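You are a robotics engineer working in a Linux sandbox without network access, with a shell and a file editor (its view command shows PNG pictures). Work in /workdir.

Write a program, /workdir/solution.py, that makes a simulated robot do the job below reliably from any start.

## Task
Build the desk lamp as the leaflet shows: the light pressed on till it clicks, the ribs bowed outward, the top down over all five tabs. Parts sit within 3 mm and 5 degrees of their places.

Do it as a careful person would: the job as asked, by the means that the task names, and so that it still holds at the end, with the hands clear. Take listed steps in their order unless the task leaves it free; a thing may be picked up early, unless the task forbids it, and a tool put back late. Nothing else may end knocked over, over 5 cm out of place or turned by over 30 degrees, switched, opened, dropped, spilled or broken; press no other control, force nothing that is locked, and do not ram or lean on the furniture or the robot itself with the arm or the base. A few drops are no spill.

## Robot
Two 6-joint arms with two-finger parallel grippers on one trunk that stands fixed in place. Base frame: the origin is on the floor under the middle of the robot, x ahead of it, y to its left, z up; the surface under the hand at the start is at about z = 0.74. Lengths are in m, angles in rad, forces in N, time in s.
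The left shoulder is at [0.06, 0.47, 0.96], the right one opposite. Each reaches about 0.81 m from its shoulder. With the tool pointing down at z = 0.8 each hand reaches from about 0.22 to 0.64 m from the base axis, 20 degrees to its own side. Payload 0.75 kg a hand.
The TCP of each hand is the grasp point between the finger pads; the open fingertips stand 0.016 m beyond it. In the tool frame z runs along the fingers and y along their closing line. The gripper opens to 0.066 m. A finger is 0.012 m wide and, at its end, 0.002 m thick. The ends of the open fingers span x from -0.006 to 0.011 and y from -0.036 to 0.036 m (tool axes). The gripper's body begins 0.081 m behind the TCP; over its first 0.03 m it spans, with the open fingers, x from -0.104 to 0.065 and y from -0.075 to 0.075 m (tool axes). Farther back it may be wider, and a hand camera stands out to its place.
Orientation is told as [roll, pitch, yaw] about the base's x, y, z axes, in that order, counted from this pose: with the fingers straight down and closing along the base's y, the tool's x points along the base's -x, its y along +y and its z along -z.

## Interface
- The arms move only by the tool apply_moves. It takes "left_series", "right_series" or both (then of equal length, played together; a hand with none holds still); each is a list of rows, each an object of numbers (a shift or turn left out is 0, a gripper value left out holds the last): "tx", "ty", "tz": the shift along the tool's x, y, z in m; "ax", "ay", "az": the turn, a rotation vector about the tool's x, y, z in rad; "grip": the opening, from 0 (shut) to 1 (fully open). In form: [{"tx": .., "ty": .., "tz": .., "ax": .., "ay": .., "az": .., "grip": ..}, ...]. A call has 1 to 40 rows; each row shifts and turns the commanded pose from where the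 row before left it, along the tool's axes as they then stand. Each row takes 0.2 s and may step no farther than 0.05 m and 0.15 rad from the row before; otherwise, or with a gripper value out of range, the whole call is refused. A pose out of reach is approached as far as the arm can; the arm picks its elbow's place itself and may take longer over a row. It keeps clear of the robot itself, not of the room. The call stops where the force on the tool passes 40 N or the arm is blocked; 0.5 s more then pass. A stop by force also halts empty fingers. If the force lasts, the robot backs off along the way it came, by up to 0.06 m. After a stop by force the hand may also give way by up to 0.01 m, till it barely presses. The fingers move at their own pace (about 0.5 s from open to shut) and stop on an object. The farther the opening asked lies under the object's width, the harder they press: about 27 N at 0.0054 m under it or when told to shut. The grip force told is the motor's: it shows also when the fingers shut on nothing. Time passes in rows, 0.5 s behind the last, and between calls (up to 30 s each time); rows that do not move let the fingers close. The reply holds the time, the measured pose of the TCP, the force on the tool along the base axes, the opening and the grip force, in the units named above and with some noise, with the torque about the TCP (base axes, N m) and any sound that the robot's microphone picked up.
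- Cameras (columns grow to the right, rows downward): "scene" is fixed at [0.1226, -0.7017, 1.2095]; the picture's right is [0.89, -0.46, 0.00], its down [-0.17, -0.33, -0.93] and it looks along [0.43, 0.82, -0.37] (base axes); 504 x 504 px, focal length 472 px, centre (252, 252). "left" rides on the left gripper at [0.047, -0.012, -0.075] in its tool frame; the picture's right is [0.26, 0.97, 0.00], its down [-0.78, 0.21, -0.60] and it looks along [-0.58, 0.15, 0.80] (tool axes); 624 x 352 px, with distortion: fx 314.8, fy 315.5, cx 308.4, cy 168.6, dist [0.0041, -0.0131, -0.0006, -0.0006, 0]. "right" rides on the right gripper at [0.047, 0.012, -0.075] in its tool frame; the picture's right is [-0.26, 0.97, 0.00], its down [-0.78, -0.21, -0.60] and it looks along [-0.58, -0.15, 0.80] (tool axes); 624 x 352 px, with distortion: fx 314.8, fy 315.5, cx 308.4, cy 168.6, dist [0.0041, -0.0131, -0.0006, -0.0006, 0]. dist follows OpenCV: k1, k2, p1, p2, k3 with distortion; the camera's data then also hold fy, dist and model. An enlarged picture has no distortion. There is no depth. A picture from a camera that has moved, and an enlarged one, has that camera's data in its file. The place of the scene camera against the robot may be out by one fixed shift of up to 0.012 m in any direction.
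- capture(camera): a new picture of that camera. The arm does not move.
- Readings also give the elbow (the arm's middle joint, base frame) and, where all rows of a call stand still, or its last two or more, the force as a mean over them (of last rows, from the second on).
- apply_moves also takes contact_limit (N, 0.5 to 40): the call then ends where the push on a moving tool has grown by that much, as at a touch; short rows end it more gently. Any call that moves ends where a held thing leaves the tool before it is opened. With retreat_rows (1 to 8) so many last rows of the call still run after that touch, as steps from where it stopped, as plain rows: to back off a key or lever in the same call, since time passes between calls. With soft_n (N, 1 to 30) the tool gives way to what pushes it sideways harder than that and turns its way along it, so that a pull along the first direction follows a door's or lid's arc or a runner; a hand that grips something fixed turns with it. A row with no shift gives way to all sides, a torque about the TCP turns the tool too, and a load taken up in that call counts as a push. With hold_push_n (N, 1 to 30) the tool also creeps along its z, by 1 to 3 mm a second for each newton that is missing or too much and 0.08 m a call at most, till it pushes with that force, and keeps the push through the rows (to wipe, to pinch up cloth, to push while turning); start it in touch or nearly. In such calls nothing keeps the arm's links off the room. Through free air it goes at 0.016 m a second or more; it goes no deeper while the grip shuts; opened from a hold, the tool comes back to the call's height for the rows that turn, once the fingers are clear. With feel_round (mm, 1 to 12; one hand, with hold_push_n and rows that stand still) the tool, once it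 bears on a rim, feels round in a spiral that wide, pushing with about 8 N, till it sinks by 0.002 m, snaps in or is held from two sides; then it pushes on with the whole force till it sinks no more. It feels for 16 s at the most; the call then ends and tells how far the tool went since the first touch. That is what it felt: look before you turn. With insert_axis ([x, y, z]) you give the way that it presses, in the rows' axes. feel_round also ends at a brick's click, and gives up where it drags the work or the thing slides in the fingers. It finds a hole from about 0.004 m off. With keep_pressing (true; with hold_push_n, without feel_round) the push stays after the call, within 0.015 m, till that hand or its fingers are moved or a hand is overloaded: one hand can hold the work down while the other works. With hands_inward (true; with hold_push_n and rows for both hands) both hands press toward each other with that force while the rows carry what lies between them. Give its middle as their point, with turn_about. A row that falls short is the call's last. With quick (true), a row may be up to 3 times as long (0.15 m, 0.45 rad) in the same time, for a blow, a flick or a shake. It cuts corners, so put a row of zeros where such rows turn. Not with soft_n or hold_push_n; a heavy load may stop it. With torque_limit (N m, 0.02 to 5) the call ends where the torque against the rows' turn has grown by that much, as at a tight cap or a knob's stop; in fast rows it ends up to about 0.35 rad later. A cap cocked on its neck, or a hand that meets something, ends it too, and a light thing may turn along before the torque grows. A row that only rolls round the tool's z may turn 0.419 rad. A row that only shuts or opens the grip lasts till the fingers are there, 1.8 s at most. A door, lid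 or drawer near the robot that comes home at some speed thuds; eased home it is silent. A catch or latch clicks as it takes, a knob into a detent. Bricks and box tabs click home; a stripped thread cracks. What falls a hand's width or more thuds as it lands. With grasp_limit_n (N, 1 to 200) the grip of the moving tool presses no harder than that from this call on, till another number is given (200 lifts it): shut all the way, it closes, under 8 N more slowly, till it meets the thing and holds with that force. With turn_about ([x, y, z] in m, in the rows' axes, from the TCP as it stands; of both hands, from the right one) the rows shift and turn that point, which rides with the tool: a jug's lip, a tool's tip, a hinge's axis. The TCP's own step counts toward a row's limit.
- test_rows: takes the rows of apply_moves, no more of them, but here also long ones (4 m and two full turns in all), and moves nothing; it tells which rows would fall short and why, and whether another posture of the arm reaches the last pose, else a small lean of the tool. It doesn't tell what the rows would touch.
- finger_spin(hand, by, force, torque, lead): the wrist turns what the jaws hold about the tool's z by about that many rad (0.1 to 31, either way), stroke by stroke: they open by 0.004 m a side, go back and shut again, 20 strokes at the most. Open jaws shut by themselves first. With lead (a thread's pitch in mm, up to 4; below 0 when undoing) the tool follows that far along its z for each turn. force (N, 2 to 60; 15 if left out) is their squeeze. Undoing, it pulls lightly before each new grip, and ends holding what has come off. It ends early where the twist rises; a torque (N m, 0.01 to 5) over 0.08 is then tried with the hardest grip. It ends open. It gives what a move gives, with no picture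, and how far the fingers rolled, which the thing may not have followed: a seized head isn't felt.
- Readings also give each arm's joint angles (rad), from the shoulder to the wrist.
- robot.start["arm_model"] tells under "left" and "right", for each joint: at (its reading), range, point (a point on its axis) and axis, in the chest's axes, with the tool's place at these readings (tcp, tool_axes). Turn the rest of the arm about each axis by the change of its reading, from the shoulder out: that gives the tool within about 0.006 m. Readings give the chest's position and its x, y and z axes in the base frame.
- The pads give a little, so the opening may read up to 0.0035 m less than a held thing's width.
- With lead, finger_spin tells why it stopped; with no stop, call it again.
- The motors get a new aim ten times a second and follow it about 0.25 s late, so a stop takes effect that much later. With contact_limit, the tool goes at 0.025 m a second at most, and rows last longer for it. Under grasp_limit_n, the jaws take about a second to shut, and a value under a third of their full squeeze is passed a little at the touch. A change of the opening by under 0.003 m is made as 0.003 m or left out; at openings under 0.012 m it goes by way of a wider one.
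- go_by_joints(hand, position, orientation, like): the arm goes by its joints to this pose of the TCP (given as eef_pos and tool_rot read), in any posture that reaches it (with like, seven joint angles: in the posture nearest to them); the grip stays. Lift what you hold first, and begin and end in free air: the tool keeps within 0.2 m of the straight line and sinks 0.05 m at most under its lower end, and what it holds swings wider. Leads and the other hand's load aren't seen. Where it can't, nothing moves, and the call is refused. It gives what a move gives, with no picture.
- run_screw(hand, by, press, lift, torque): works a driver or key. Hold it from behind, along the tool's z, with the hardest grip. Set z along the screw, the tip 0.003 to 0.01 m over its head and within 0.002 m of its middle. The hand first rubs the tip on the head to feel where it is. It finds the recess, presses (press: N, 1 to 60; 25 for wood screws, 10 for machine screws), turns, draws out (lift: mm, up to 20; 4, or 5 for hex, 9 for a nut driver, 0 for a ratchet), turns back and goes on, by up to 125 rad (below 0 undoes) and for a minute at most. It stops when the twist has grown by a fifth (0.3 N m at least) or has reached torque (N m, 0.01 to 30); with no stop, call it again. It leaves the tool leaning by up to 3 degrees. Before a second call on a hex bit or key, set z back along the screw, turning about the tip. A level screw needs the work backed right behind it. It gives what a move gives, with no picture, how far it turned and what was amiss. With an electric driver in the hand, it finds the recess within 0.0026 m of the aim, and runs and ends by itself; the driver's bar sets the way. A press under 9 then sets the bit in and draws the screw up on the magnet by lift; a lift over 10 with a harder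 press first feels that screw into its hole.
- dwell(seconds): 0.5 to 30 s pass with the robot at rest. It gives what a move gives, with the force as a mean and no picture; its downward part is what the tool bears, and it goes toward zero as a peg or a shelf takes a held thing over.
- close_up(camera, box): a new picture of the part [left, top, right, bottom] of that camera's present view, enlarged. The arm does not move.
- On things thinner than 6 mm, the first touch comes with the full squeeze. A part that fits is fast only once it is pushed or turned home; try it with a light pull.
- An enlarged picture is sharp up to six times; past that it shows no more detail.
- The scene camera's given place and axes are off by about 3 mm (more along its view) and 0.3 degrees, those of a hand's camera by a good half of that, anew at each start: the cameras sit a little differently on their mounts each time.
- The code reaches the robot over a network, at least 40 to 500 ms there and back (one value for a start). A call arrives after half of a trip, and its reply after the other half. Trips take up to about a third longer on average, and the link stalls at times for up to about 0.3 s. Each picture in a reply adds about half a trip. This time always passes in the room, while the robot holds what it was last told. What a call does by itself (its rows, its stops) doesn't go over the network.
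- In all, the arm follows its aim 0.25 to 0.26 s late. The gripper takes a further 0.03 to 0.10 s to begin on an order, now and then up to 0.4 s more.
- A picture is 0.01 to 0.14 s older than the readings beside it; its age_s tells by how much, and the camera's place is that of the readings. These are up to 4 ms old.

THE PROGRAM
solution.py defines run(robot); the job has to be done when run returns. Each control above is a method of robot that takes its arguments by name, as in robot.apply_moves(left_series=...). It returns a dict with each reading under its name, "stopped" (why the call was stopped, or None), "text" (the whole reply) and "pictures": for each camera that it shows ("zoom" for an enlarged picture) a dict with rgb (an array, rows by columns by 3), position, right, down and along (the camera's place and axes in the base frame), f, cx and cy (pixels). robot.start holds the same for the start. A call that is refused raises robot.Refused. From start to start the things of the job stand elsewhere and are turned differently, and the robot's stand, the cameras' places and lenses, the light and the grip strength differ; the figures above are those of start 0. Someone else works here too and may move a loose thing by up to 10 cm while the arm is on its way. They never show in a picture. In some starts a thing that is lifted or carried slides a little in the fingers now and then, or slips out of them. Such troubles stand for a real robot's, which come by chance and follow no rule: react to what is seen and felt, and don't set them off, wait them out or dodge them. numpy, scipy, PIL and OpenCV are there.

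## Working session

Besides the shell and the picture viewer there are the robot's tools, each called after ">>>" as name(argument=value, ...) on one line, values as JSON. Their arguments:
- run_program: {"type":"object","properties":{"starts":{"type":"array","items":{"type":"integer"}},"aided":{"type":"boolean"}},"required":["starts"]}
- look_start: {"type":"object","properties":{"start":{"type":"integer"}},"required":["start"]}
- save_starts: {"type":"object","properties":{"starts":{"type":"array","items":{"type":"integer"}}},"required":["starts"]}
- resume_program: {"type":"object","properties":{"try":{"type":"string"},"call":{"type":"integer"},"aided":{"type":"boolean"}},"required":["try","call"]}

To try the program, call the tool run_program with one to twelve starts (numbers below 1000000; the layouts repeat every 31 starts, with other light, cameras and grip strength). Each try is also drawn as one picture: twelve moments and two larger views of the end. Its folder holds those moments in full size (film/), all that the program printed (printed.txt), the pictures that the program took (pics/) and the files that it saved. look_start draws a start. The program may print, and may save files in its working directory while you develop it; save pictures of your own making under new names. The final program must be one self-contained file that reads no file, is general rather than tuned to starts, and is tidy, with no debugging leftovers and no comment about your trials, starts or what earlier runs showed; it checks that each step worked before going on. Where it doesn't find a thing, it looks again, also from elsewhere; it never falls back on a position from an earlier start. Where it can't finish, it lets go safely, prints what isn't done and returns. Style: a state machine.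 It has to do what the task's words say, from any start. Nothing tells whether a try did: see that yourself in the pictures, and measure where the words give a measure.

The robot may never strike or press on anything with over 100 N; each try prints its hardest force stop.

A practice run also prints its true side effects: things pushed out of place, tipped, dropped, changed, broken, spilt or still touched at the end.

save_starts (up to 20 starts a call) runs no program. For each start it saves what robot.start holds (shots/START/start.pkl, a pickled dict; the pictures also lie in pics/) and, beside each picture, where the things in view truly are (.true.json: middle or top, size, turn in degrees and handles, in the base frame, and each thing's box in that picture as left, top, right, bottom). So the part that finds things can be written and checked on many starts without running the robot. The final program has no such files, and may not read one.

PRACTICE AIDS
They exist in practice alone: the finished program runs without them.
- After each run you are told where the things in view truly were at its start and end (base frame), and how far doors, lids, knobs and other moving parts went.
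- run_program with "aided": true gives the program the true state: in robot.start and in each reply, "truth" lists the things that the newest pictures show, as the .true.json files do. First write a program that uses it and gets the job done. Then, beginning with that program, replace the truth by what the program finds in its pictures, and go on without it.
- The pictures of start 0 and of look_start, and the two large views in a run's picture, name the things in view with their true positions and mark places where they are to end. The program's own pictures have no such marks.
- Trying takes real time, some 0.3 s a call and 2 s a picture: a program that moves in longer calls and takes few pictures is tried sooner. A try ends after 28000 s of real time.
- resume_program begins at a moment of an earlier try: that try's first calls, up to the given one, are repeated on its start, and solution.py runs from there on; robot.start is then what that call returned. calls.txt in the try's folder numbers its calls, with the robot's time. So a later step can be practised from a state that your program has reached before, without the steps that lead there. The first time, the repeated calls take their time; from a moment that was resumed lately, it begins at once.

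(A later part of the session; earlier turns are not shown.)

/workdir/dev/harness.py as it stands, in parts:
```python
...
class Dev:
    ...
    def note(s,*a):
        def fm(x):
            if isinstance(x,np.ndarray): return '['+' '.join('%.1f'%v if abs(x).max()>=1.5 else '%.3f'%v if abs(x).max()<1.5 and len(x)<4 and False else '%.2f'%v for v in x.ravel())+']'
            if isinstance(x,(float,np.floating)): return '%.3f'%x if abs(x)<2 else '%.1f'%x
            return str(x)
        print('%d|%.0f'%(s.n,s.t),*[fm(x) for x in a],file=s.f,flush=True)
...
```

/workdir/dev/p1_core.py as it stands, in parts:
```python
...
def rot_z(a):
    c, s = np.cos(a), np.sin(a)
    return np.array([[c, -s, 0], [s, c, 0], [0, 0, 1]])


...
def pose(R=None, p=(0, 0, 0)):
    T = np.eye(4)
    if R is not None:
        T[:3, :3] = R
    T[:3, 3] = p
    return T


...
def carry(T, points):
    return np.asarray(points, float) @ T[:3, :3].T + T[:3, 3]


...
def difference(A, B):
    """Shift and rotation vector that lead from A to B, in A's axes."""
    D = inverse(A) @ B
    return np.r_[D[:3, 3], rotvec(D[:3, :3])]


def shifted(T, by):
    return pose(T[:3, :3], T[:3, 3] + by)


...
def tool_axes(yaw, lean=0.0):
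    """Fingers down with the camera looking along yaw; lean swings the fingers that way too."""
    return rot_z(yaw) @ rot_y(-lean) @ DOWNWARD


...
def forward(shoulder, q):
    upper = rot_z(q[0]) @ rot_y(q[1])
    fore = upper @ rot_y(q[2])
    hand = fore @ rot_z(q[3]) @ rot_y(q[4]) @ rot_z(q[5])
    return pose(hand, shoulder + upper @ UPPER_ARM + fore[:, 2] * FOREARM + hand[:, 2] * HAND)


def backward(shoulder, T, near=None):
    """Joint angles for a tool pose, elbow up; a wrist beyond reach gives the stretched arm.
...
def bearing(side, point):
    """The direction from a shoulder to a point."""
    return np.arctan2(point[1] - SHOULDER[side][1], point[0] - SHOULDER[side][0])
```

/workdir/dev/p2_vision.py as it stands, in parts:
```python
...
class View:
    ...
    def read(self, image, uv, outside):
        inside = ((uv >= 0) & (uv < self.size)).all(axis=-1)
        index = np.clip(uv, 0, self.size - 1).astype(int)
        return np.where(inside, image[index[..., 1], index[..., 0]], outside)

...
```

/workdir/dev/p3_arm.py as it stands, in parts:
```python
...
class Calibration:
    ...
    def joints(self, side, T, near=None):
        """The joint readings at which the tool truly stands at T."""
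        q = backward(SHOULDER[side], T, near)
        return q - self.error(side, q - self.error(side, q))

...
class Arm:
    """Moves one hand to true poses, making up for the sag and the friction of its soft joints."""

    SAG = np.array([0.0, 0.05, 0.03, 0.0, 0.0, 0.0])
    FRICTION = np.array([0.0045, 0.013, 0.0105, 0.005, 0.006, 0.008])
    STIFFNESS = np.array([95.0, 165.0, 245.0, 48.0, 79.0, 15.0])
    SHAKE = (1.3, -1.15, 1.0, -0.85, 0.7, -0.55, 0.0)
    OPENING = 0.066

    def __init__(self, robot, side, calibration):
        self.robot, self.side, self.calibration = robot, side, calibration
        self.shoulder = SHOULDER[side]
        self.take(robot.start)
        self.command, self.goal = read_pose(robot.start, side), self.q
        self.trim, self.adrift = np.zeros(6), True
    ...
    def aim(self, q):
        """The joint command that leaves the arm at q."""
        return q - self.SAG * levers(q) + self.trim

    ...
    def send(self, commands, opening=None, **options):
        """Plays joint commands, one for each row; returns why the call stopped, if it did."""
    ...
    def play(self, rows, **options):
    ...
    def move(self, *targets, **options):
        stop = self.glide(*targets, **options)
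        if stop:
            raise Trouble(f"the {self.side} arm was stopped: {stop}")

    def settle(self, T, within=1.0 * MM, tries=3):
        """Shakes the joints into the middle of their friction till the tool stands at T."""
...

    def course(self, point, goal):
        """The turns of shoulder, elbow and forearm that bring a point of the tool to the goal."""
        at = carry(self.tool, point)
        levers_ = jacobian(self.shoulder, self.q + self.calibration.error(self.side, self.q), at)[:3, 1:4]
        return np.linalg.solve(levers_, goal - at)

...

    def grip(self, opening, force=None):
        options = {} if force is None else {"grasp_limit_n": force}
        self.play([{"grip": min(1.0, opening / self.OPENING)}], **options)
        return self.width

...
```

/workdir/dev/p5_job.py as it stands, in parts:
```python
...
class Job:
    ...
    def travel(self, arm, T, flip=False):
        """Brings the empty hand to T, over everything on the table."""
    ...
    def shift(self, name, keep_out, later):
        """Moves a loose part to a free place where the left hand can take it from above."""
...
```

>>> resume_program(try="012_start5", call=76)

```text
start 5: the program ran to its end; ended at 317 s after 95 calls; force stops 0; side effects: none; picture: runs/023_start5/film.png
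truly, at the start (base frame, m): lamp base middle [0.579, 0.13, 0.756], turned -130.0 degrees; shade tube middle [0.413, 0.049, 0.795], turned -73.0 degrees; plywood rib middle [0.3, -0.053, 0.816], turned -146.0 degrees; plywood rib middle [0.325, -0.091, 0.816], turned -146.0 degrees; plywood rib middle [0.351, -0.129, 0.816], turned -146.0 degrees; plywood rib middle [0.377, -0.167, 0.816], turned -146.0 degrees; plywood rib middle [0.403, -0.206, 0.816], turned -146.0 degrees; lamp top middle [0.457, 0.501, 0.753], turned -91.0 degrees; puck light middle [0.328, 0.219, 0.753], turned 13.0 degrees; slotted block middle [0.357, -0.126, 0.75], turned -56.0 degrees
truly, at the end (base frame, m): lamp base middle [0.444, 0.27, 0.756], turned -136.0 degrees; shade tube middle [0.413, 0.049, 0.795], turned -73.0 degrees; plywood rib middle [0.3, -0.053, 0.816], turned -146.0 degrees; plywood rib middle [0.325, -0.091, 0.816], turned -146.0 degrees; plywood rib middle [0.351, -0.129, 0.816], turned -146.0 degrees; plywood rib middle [0.377, -0.167, 0.816], turned -146.0 degrees; plywood rib middle [0.403, -0.206, 0.816], turned -146.0 degrees; lamp top middle [0.457, 0.501, 0.753], turned -91.0 degrees; puck light middle [0.328, 0.219, 0.753], turned 13.0 degrees; leaflet middle [0.808, 0.215, 0.873], turned -91.0 degrees; slotted block middle [0.357, -0.126, 0.75], turned -56.0 degrees
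```

```bash
cd /workdir; cat runs/023_start5/notes.txt | cut -d' ' -f2- | cut -c1-170 | grep -v settle | sed 's/offset 0.0//'
```

```text
resumed (np.float64(0.0029840415461184306), '/workdir/runs/012_start5/ck_0076_fit_light.pkl') /workdir/runs/023_start5
   line up 1.30 2.23 -0.97 lead 0.0  [2.7 5.9 -7.5 -1.0 3.8 1.3]
   line up 1.44 2.15 -2.15 lead 4.0  [2.4 5.6 -7.4 4.0 3.8 1.8]
   line up 1.59 1.67 -0.85 lead 6.0  [2.8 5.4 -6.6 -1.6 4.0 2.0]
   line up 1.81 1.07 -0.55 lead 8.0  [2.9 5.7 -7.0 -3.0 5.7 5.5]
   line up 2.43 -0.80 -0.58 lead 10.0  [3.0 6.4 -7.0 -2.9 9.7 5.7]
   line up 3.14 -0.49 -0.92 lead -4.0  [2.7 6.3 -10.2 -1.1 12.6 7.2]
   line up 5.24 0.14 -1.34 lead -6.0  [2.4 5.0 -17.5 1.0 19.6 6.9]
   line up 6.02 -0.97 -0.78 lead 0.0  [2.3 5.0 -18.4 -0.9 23.0 7.5]
   line up 6.60 -0.00 -1.38 lead -4.0  [2.5 5.7 -23.6 1.0 26.9 9.3]
   line up 7.14 -0.76 -1.81 lead -0.0  [2.7 5.8 -24.5 2.4 29.5 8.7]
False after descent [1.8 1.3 -1.0] [-0.2 13.1 -0.6 0.3 -0.4 -0.2]
   line up 1.71 1.04 -1.17 lead 0.0  [1.3 1.1 1.3 2.3 -3.6 3.3]
   line up 2.48 -0.21 -0.38 lead 4.0  [1.5 0.6 1.5 -1.3 -1.2 3.5]
   line up 2.39 0.11 -0.88 lead -4.0  [1.6 0.4 1.6 0.6 -2.0 3.9]
   line up 2.41 0.45 -0.90 lead 0.0  [1.0 0.5 0.7 1.7 -1.7 3.3]
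   line up 2.75 -0.42 -0.61 lead 4.0  [1.1 -0.1 2.0 0.4 -1.3 3.8]
   line up 2.72 -0.10 -0.25 lead -4.0  [1.0 -0.4 2.0 -0.7 -2.0 5.9]
True after descent [1.6 -0.9 -0.2] [0.5 4.0 -1.1 -0.9 2.9 -0.3]
   line up 4.74 -0.38 -0.38 lead 0.0  [1.2 -2.6 -1.6 -0.5 2.8 4.2]
   line up 4.96 -0.35 0.39 lead -4.0  [0.9 -2.8 -2.3 -3.0 3.6 8.7]
   line up 5.41 -0.61 -0.76 lead -6.0  [0.7 -3.3 -2.7 1.8 4.6 7.8]
   line up 5.42 0.94 -0.95 lead -8.0  [0.8 -3.0 -6.1 2.3 5.2 8.9]
   line up 5.01 1.23 -0.55 lead 4.0  [1.0 -3.4 -4.4 0.5 2.6 10.2]
   line up 5.20 -0.31 -0.04 lead 6.0  [0.3 -3.2 -2.5 -0.3 3.7 11.2]
   line up 5.52 -0.56 -0.01 lead -4.0  [0.2 -3.2 -3.4 -0.4 5.3 11.2]
   line up 5.68 -0.28 -0.03 lead -6.0  [0.3 -3.7 -3.8 -0.3 5.1 11.3]
True after descent [1.0 -1.7 0.1] [0.0 12.8 -0.6 -0.6 3.5 0.8]
   line up 2.82 0.98 -0.29 lead 0.0  [1.8 -1.2 1.0 -2.2 -3.1 3.2]
   line up 2.67 1.13 -0.27 lead 4.0  [2.0 -1.3 1.4 -2.5 -3.8 3.4]
   line up 1.80 -0.20 -0.42 lead 6.0  [2.2 -1.6 8.1 -2.4 -8.4 4.2]
   line up 2.33 -1.32 -0.54 lead -0.0  [2.3 -1.2 7.3 -2.1 -5.3 4.6]
   line up 2.48 -1.25 -0.59 lead -4.0  [2.4 -1.5 7.1 -2.1 -5.1 4.7]
   line up 2.74 0.37 -0.09 lead -6.0  [1.8 -1.9 3.6 -3.0 -4.7 5.4]
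   line up 2.46 1.20 0.04 lead 4.0  [2.3 -1.8 3.1 -4.2 -5.8 5.9]
   line up 1.79 1.48 -0.12 lead 6.0  [2.7 -2.2 6.0 -4.4 -9.6 6.0]
   line up 0.45 0.55 0.01 lead 8.0  [2.3 -2.3 13.3 -4.2 -15.8 5.4]
   line up -0.98 0.18 -0.20 lead 10.0  [2.6 -3.3 21.6 -4.0 -24.1 6.2]
True after descent [-0.94 -0.09 -0.07] [-0.05 -0.17 0.65 -0.41 -0.14 0.06]
   line up 4.22 -3.26 1.05 lead 0.0  [-1.4 0.1 1.6 -1.7 5.4 0.9]
   line up 4.27 -2.79 0.52 lead -4.0  [-1.4 0.1 0.4 0.3 5.7 0.4]
   line up 3.95 -0.49 0.24 lead -6.0  [-0.9 -0.3 -2.1 0.6 3.6 0.7]
   line up 4.21 0.45 0.37 lead -8.0  [-1.3 -0.4 -4.7 0.8 4.7 1.1]
   line up 4.28 0.33 2.06 lead 4.0  [-0.9 -0.4 -4.8 -6.4 5.1 5.2]
   line up 4.66 -0.46 1.85 lead 6.0  [-1.2 -1.0 -3.7 -5.1 5.5 7.2]
   line up 5.06 -0.97 2.11 lead -4.0  [-0.9 -1.0 -4.2 -6.7 7.2 10.8]
   line up 5.19 -0.58 0.57 lead -6.0  [-1.2 -1.2 -5.2 -0.2 7.5 10.4]
   line up 5.07 0.87 -1.29 lead -8.0  [-0.6 -1.9 -6.4 5.9 5.8 9.1]
   line up 4.58 0.26 -2.02 lead 4.0  [-1.0 -1.5 -4.0 9.4 4.3 6.9]
False after descent [0.1 -2.9 -1.3] [0.5 14.8 -1.3 0.0 5.3 0.6]
   line up 1.21 4.95 1.05 lead 0.0  [0.5 1.9 -5.7 -4.8 -4.0 4.0]
   line up 1.33 0.14 0.11 lead 4.0  [1.0 1.9 3.1 -2.2 -3.9 4.4]
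True after descent [-0.44 1.04 0.55] [-0.1 3.0 0.1 -1.6 -2.1 0.3]
   line up 0.96 -0.57 0.59 lead 0.0  [0.3 1.7 6.2 -2.8 -5.9 2.5]
   line up 0.53 0.91 0.39 lead -4.0  [0.5 1.1 6.1 -2.4 -9.0 2.0]
   line up -0.54 2.96 1.67 lead 4.0  [0.0 0.8 6.8 -6.4 -14.3 1.6]
   line up -1.66 2.44 -0.75 lead 6.0  [0.3 0.9 11.9 2.4 -19.1 2.2]
   line up -2.29 -0.32 0.57 lead 8.0  [0.1 0.4 20.4 -2.4 -23.0 4.1]
   line up -3.49 4.12 1.55 lead -4.0  [-0.3 -0.1 17.5 -5.4 -29.4 4.6]
   line up -4.44 3.02 2.63 lead 4.0  [0.4 0.1 22.8 -10.9 -33.2 9.8]
   line up -5.00 1.09 0.05 lead 6.0  [-0.2 -0.2 29.3 0.1 -36.4 10.7]
   line up -6.14 0.16 -0.45 lead 8.0  [0.2 -0.3 35.5 1.5 -41.6 9.3]
   line up -6.37 0.74 0.16 lead 0.0  [0.5 -0.8 36.1 -1.5 -43.6 10.7]
False after descent [-4.6 2.2 0.9] [-0.2 -5.6 0.5 -0.3 -3.9 0.4]
   line up 2.05 1.44 0.91 lead 0.0  [0.5 1.1 -0.9 -4.4 -2.0 2.3]
   line up 2.02 0.81 0.62 lead 4.0  [0.2 1.3 0.2 -2.8 -1.9 1.8]
   line up 1.27 2.40 -0.20 lead 6.0  [0.0 0.8 0.9 0.7 -6.2 2.1]
   line up 0.69 0.67 -0.35 lead 8.0  [0.1 0.7 6.5 1.1 -8.9 1.9]
   line up 1.26 -2.65 -0.59 lead 10.0  [-0.2 -0.1 11.8 2.5 -7.9 2.3]
   line up -1.29 2.25 -0.95 lead -4.0  [-0.4 0.8 11.0 4.3 -17.6 1.0]
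   line up -2.52 2.42 -1.09 lead 4.0  [-0.1 0.3 16.2 4.3 -24.1 1.8]
   line up -2.57 1.46 0.36 lead 6.0  [-0.3 -0.8 20.1 -0.9 -26.5 2.5]
   line up -4.25 1.20 -0.17 lead 8.0  [-0.6 -0.3 26.3 1.7 -33.1 2.3]
   line up -5.29 -0.09 -0.04 lead 10.0  [-0.6 -0.5 33.0 1.2 -38.1 2.1]
True after descent [-5.3 0.9 1.2] [-0.5 -0.9 -0.2 -4.0 -1.8 -0.2]
```

```bash
cd /workdir/dev && cat > x1.py <<'E'
from p5_job import *
import pickle
def experiment(job):
    arm=job.left; rb=job.robot; B=job.at['base']; arm.trim*=0
    T=pose(tool_axes(bearing('left',B[:3,3])),B[:3,3]+(0,0,0.09)); job.travel(arm,T); arm.settle(T,tries=1)
    for key,step,i in (('ty',4e-4,1),('tx',4e-4,0),('tz',4e-4,2),('ay',1.5e-3,4),('ax',1.5e-3,3)):
        T0=arm.tool; rows=[]
        for s in [1]*12+[-1]*20+[1]*8:
            arm.play([{key:s*step}]); rows.append(difference(T0,arm.tool)*1000)
        rows=np.array(rows)
        for j in ((1,3) if i in (1,3) else (0,2,4)): rb.note(key,'xyzabc'[j],' '.join('%.1f'%v for v in rows[:,j]))
E
```

```text
(no output)
```

>>> resume_program(try="012_start5", call=76)

```text
start 5: the program ran to its end; ended at 345 s after 204 calls; force stops 0; side effects: none; picture: runs/024_start5/film.png
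truly, at the start (base frame, m): lamp base middle [0.579, 0.13, 0.756], turned -130.0 degrees; shade tube middle [0.413, 0.049, 0.795], turned -73.0 degrees; plywood rib middle [0.3, -0.053, 0.816], turned -146.0 degrees; plywood rib middle [0.325, -0.091, 0.816], turned -146.0 degrees; plywood rib middle [0.351, -0.129, 0.816], turned -146.0 degrees; plywood rib middle [0.377, -0.167, 0.816], turned -146.0 degrees; plywood rib middle [0.403, -0.206, 0.816], turned -146.0 degrees; lamp top middle [0.457, 0.501, 0.753], turned -91.0 degrees; puck light middle [0.328, 0.219, 0.753], turned 13.0 degrees; slotted block middle [0.357, -0.126, 0.75], turned -56.0 degrees
truly, at the end (base frame, m): lamp base middle [0.444, 0.27, 0.756], turned -136.0 degrees; shade tube middle [0.413, 0.049, 0.795], turned -73.0 degrees; plywood rib middle [0.3, -0.053, 0.816], turned -146.0 degrees; plywood rib middle [0.325, -0.091, 0.816], turned -146.0 degrees; plywood rib middle [0.351, -0.129, 0.816], turned -146.0 degrees; plywood rib middle [0.377, -0.167, 0.816], turned -146.0 degrees; plywood rib middle [0.403, -0.206, 0.816], turned -146.0 degrees; lamp top middle [0.457, 0.501, 0.753], turned -91.0 degrees; puck light middle [0.328, 0.219, 0.753], turned 13.0 degrees; leaflet middle [0.808, 0.215, 0.873], turned -91.0 degrees; slotted block middle [0.357, -0.126, 0.75], turned -56.0 degrees
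```

```bash
cd /workdir; cat runs/024_start5/notes.txt | cut -d' ' -f2- | grep -v settle
```

```text
resumed (np.float64(0.0029840415461184306), '/workdir/runs/012_start5/ck_0076_fit_light.pkl') /workdir/runs/024_start5
ty y -0.0 -0.0 0.0 -0.0 -0.1 -0.0 0.0 0.1 0.1 0.7 0.7 1.4 1.4 1.5 1.5 1.5 1.6 1.5 1.5 1.5 1.4 1.1 1.0 1.0 0.8 0.6 0.6 -0.7 -0.8 -1.8 -1.9 -2.9 -3.0 -3.0 -3.0 -3.0 -3.0 -2.9 -2.9 -2.8
ty a 0.0 0.1 0.0 0.0 0.1 0.1 0.1 0.0 0.0 0.1 0.0 -0.2 0.1 0.1 0.1 0.1 0.1 0.1 0.1 0.1 0.1 -0.0 0.1 0.1 0.2 0.3 0.0 0.2 0.2 0.1 -0.1 -0.2 -0.1 -0.1 -0.1 -0.2 -0.2 -0.2 -0.2 -0.3
tx x -0.2 -0.2 -0.2 -0.1 0.1 0.2 0.5 0.6 2.1 2.6 2.7 3.5 3.7 3.7 3.8 3.9 4.0 4.1 4.0 3.5 3.3 3.1 2.3 2.2 2.3 1.5 1.4 0.3 0.1 -0.2 -0.6 -1.2 -1.2 -1.3 -1.4 -1.6 -1.4 -1.4 -1.4 -1.7
tx z -0.1 -0.1 -0.1 -0.1 0.2 0.2 0.5 0.6 1.6 1.9 2.3 3.0 3.0 2.9 2.9 2.8 2.7 2.6 2.5 2.2 2.0 1.9 1.0 0.8 0.6 -0.3 -0.4 -1.3 -1.4 -0.9 -1.0 -1.5 -1.6 -1.7 -1.7 -1.7 -1.7 -1.6 -1.6 -1.5
tx b -0.5 -0.6 -0.5 -0.3 -0.6 -0.3 -0.6 -0.2 3.6 5.1 5.2 5.5 5.6 5.4 5.6 5.6 6.7 7.5 7.5 5.7 5.5 4.9 3.5 3.0 3.8 2.5 2.1 -0.2 -0.1 0.3 -0.7 -2.1 -0.5 -0.9 -1.2 -1.9 -1.6 -1.0 -1.1 -2.7
tz x 0.1 -0.3 -0.2 -0.6 -0.5 -0.4 -0.3 -0.2 -0.1 -0.2 -0.1 -0.4 -0.1 0.1 0.1 0.2 0.4 0.6 0.8 0.9 1.4 1.4 1.7 1.9 1.9 2.2 2.2 2.1 3.1 3.0 3.6 3.5 3.2 2.9 2.8 2.8 2.4 2.2 1.7 1.7
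tz z -0.0 0.3 0.4 0.5 0.6 0.7 1.2 1.3 1.4 1.5 1.6 1.7 2.0 2.1 2.2 2.3 2.4 2.4 2.7 2.7 2.7 2.7 2.6 2.5 2.5 2.5 2.4 2.4 2.2 2.1 1.9 1.7 1.8 1.7 1.6 1.5 1.4 1.4 1.1 1.1
tz b 0.3 -2.1 -2.0 -3.8 -3.1 -2.9 -5.3 -5.6 -5.2 -5.4 -5.7 -7.3 -6.3 -5.9 -5.2 -4.7 -3.6 -2.7 -0.8 -0.5 1.9 1.9 2.9 3.6 4.2 6.2 5.7 5.5 9.9 9.6 12.9 12.6 12.0 10.0 9.7 9.6 7.5 7.2 4.0 4.0
ay x 0.0 0.0 0.0 -0.1 -0.1 -0.0 1.0 0.9 0.9 2.0 1.9 2.1 1.7 1.4 1.3 1.2 0.4 -1.2 -1.1 -1.8 -1.7 -1.5 -2.1 -1.1 -0.9 -0.8 -0.8 -0.8 -1.3 -0.7 -0.6 -0.4 -0.4 -0.2 -0.2 -0.3 -0.3 -0.3 -0.3 -0.3
ay z 0.0 0.0 0.0 -0.0 -0.0 -0.0 0.1 0.1 0.0 -0.3 -0.5 -1.6 -1.7 -1.6 -1.6 -1.6 -1.6 -1.4 -1.4 -0.9 -1.0 -0.9 -0.6 0.6 0.7 0.7 0.8 0.8 2.6 2.6 2.6 2.6 2.5 2.5 2.4 2.3 2.2 2.1 2.1 2.0
ay b 0.0 0.0 0.0 -0.2 -0.2 -0.1 5.0 4.9 4.4 10.9 10.8 15.1 13.6 13.6 13.3 12.6 10.5 1.4 1.6 -3.6 -3.3 -2.8 -6.8 -4.6 -4.4 -4.1 -4.0 -4.0 -12.3 -10.0 -9.9 -9.6 -9.7 -8.6 -8.7 -8.9 -9.2 -9.3 -9.3 -9.4
ax y 0.0 -1.5 -1.4 -1.4 -1.4 -1.4 -1.3 -1.8 -1.8 -1.7 -1.7 -1.7 -1.6 -1.6 -1.6 -1.6 -1.5 -1.5 -1.5 -1.0 -0.9 -0.4 -0.4 -0.4 -0.4 1.4 1.1 1.1 1.1 1.3 0.9 0.9 0.9 0.9 0.9 0.8 0.8 0.8 0.8 -0.2
ax a 0.0 5.6 5.6 5.6 5.6 6.2 6.1 12.1 12.1 12.0 12.0 12.0 12.3 12.3 12.2 12.2 12.2 12.2 12.2 10.0 9.6 6.1 6.1 6.1 6.1 -3.1 -1.9 -1.9 -1.9 -10.2 -8.2 -8.2 -8.2 -8.2 -8.5 -8.8 -8.8 -8.8 -8.7 -3.1
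```

```bash
cd /workdir/dev && python3 - <<'E'
s=open('p3_arm.py').read()
a=s.index('    def course(self'); b=s.index('    def grip(self')
s=s[:a]+'''    def hold(self, shift=0.0):
        """The joint command for the goal, led by a shift."""
        return backward(self.shoulder, shifted(forward(self.shoulder, self.aim(self.goal)), shift), self.goal)

    def inch(self, T, point, within, tries=10):
        """Edges a point of the tool to where it lies at T, leading the command till the joints yield.
        Returns the shift of the command that keeps it there."""
        self.goal = self.calibration.joints(self.side, T, self.goal)
        axes, lead = rot_z(self.goal[0]), np.zeros(3)
        for k in range(tries + 1):
            miss = (carry(T, point) - carry(self.tool, point)) @ axes
            off = abs(miss) > (within, within, 0.7 * MM)
            self.robot.note("   inch", miss / MM, lead / MM, difference(T, self.tool)[3:] * 1000)  # DBG
            if not off.any() or k == tries:
                return -axes @ miss
            sign = np.sign(miss)
            lead = off * np.where(lead * miss > 0, lead + sign * 0.5 * MM, sign * self.SLACK)
            self.send([self.hold(axes @ (lead - 0.4 * miss))] * 2)

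'''+s[b:]
s=s.replace("    SHAKE = (","    SLACK = np.array([1.0, 1.9, 2.2]) * MM\n    SHAKE = (")
open('p3_arm.py','w').write(s)
E
cat > x1.py <<'E'
from p5_job import *
import pickle
def experiment(job):
    arm=job.left; rb=job.robot; B=job.at['base']; arm.trim*=(arm.SAG>0)
    point=np.array([0,0,0.09])
    for k,(dx,dy,yaw) in enumerate([(0,0,0),(0.002,0.003,0),(-0.003,0.001,0),(0.03,0,1.2),(-0.03,0.02,-1.2),(0,0.04,2.4),(0,0.04,2.4),(0,0.04,2.4)]):
        T=pose(tool_axes(bearing('left',B[:3,3])+yaw),B[:3,3]+(dx,dy,0.09))
        arm.move(shifted(T,0.03*UP)) if k else job.travel(arm,shifted(T,0.03*UP))
        arm.move(T,speed=0.05); arm.settle(T,1.5*MM,1)
        s=arm.inch(T,point,0.35*MM); R=rot_z(arm.q[0]); out=[]
        for d in (3,5,7):
            arm.send([arm.hold(s-d*MM*UP)]*2); out.append(R.T@(carry(arm.tool,point)-carry(T,point))/MM)
        rb.note('descent',*out)
E
```

```text
(no output)
```

>>> resume_program(try="012_start5", call=76)

```text
start 5: the program ran to its end; ended at 283 s after 93 calls; force stops 0; side effects: none; picture: runs/025_start5/film.png
truly, at the start (base frame, m): lamp base middle [0.579, 0.13, 0.756], turned -130.0 degrees; shade tube middle [0.413, 0.049, 0.795], turned -73.0 degrees; plywood rib middle [0.3, -0.053, 0.816], turned -146.0 degrees; plywood rib middle [0.325, -0.091, 0.816], turned -146.0 degrees; plywood rib middle [0.351, -0.129, 0.816], turned -146.0 degrees; plywood rib middle [0.377, -0.167, 0.816], turned -146.0 degrees; plywood rib middle [0.403, -0.206, 0.816], turned -146.0 degrees; lamp top middle [0.457, 0.501, 0.753], turned -91.0 degrees; puck light middle [0.328, 0.219, 0.753], turned 13.0 degrees; slotted block middle [0.357, -0.126, 0.75], turned -56.0 degrees
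truly, at the end (base frame, m): lamp base middle [0.444, 0.27, 0.756], turned -136.0 degrees; shade tube middle [0.413, 0.049, 0.795], turned -73.0 degrees; plywood rib middle [0.3, -0.053, 0.816], turned -146.0 degrees; plywood rib middle [0.325, -0.091, 0.816], turned -146.0 degrees; plywood rib middle [0.351, -0.129, 0.816], turned -146.0 degrees; plywood rib middle [0.377, -0.167, 0.816], turned -146.0 degrees; plywood rib middle [0.403, -0.206, 0.816], turned -146.0 degrees; lamp top middle [0.457, 0.501, 0.753], turned -91.0 degrees; puck light middle [0.328, 0.219, 0.753], turned 13.0 degrees; leaflet middle [0.808, 0.215, 0.873], turned -91.0 degrees; slotted block middle [0.357, -0.126, 0.75], turned -56.0 degrees
```

```bash
cd /workdir; cat runs/025_start5/notes.txt | cut -d' ' -f2- | grep -v settle
```

```text
resumed (np.float64(0.0029840415461184306), '/workdir/runs/012_start5/ck_0076_fit_light.pkl') /workdir/runs/025_start5
   inch [-1.3 -1.6 0.1] [0.00 0.00 0.00] [-0.8 -0.7 -2.2]
   inch [-0.4 -1.5 0.0] [-1.0 -1.9 0.0] [-0.8 2.2 -2.0]
   inch [-0.63 -1.25 -0.08] [-1.5 -2.4 0.0] [-0.6 1.8 -1.8]
   inch [-0.52 -1.29 0.11] [-2.0 -2.9 -0.0] [-0.6 1.8 -2.0]
   inch [-0.25 0.45 0.60] [-2.5 -3.4 0.0] [-0.8 1.9 -1.0]
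   inch [0.26 -0.22 0.51] [-0.0 1.9 0.0] [-1.0 3.1 -1.6]
descent [1.20 -0.03 -0.21] [2.4 0.2 -0.4] [4.3 0.5 -1.7]
   inch [-0.05 0.04 0.40] [0.00 0.00 0.00] [-0.4 2.5 1.8]
descent [3.1 0.2 -0.2] [4.4 0.2 -0.3] [6.0 0.6 -0.6]
   inch [-1.08 0.91 -0.04] [0.00 0.00 0.00] [2.7 0.7 -0.7]
   inch [-0.76 0.69 -0.14] [-1.0 1.9 -0.0] [2.2 1.5 0.4]
   inch [-0.12 0.29 0.87] [-1.5 2.4 -0.0] [1.7 1.4 -0.5]
   inch [1.27 0.25 0.97] [-0.0 0.0 2.2] [1.5 6.6 -0.2]
   inch [1.19 0.33 0.77] [1.0 0.0 2.7] [1.5 6.3 -0.1]
   inch [2.3 0.3 0.6] [1.5 0.0 3.2] [1.6 10.1 -0.5]
   inch [1.10 0.32 0.28] [2.0 0.0 0.0] [1.4 5.4 -0.6]
   inch [0.83 0.29 0.08] [2.5 0.0 0.0] [1.4 4.7 -0.6]
   inch [0.51 0.24 -0.11] [3.0 0.0 0.0] [1.3 3.8 -0.1]
   inch [-0.89 0.07 -1.02] [3.5 0.0 -0.0] [1.24 1.49 -0.10]
   inch [-1.16 0.30 0.51] [-1.0 0.0 -2.2] [1.0 -2.9 0.4]
descent [1.00 -0.28 -0.51] [2.5 -0.2 -0.7] [3.3 -0.0 -1.7]
   inch [1.22 -0.95 -0.88] [0.00 0.00 0.00] [-0.82 -0.74 0.94]
   inch [0.95 -0.81 -0.87] [1.0 -1.9 -2.2] [-0.43 -1.42 1.36]
   inch [0.53 -0.21 -0.97] [1.5 -2.4 -2.7] [0.5 -1.7 1.5]
   inch [0.07 -0.00 -0.88] [2.0 -0.0 -3.2] [0.5 -1.5 1.7]
   inch [-1.42 -0.30 -0.85] [0.0 -0.0 -3.7] [4.6 -3.9 0.8]
   inch [-2.6 -0.3 -0.4] [-1.0 -0.0 -4.2] [7.7 -5.5 0.9]
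   inch [0.17 -0.15 -0.46] [-1.5 -0.0 -0.0] [-0.3 -1.9 0.9]
descent [1.33 0.20 0.45] [2.2 0.3 0.3] [4.3 0.3 0.2]
   inch [1.5 -0.8 1.6] [0.00 0.00 0.00] [5.5 2.3 -2.7]
   inch [2.3 -0.2 0.7] [1.0 -1.9 2.2] [9.7 4.2 -0.6]
   inch [1.6 -0.2 0.5] [1.5 -0.0 2.7] [7.4 3.5 -0.4]
   inch [0.08 0.22 0.44] [2.0 -0.0 0.0] [3.2 1.5 -0.1]
descent [1.9 0.2 -0.3] [4.1 0.4 -0.5] [5.2 0.4 -0.8]
   inch [-0.85 -0.91 0.57] [0.00 0.00 0.00] [2.1 2.8 -0.3]
   inch [-1.10 -0.53 0.69] [-1.0 -1.9 0.0] [3.4 2.0 0.6]
   inch [-0.84 0.60 0.40] [-1.5 -2.4 0.0] [3.1 1.8 -0.5]
   inch [-0.58 0.74 0.30] [-2.0 1.9 0.0] [3.2 2.0 -0.4]
   inch [-0.53 0.65 0.30] [-2.5 2.4 0.0] [3.2 1.9 -0.5]
   inch [-0.41 0.45 0.89] [-3.0 2.9 0.0] [3.0 1.6 -0.8]
   inch [0.70 -0.35 0.40] [-3.5 3.4 2.2] [1.07 -0.07 -0.74]
   inch [0.81 -0.43 0.29] [1.0 -1.9 0.0] [0.62 -0.57 -0.78]
   inch [-0.48 0.39 -0.51] [1.5 -2.4 0.0] [2.0 1.3 0.6]
   inch [-0.60 0.08 -0.61] [-1.0 1.9 -0.0] [2.5 1.5 -0.6]
   inch [-0.62 0.08 -0.61] [-1.5 0.0 -0.0] [2.6 1.6 -0.6]
descent [1.8 0.2 0.7] [3.7 0.4 0.6] [4.7 0.4 -0.9]
   inch [-1.6 -1.0 1.5] [0.00 0.00 0.00] [1.0 2.0 0.5]
   inch [-1.6 -0.1 1.2] [-1.0 -1.9 2.2] [1.0 2.0 0.6]
   inch [-1.34 -0.09 0.17] [-1.5 -0.0 2.7] [1.3 1.9 1.0]
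   inch [-1.32 -0.02 0.66] [-2.0 -0.0 0.0] [2.3 3.2 1.1]
   inch [0.0 -0.0 1.7] [-2.5 -0.0 0.0] [1.4 1.8 0.2]
   inch [1.6 -0.1 1.7] [0.0 -0.0 2.2] [-2.8 -1.6 0.4]
   inch [2.7 0.4 1.5] [1.0 -0.0 2.7] [-5.7 -3.9 0.9]
   inch [1.9 -0.0 1.0] [1.5 1.9 3.2] [-4.1 -3.3 1.0]
   inch [1.48 0.03 0.05] [2.0 -0.0 3.7] [-3.9 -3.1 1.2]
   inch [0.03 -0.33 -0.04] [2.5 0.0 0.0] [-0.42 0.27 0.62]
descent [3.1 0.3 0.1] [4.9 0.6 0.1] [6.0 0.8 0.2]
   inch [-0.12 0.04 -0.06] [0.00 0.00 0.00] [0.1 3.1 2.8]
descent [1.6 0.2 -0.1] [3.3 0.6 0.0] [4.7 0.7 -0.2]
```

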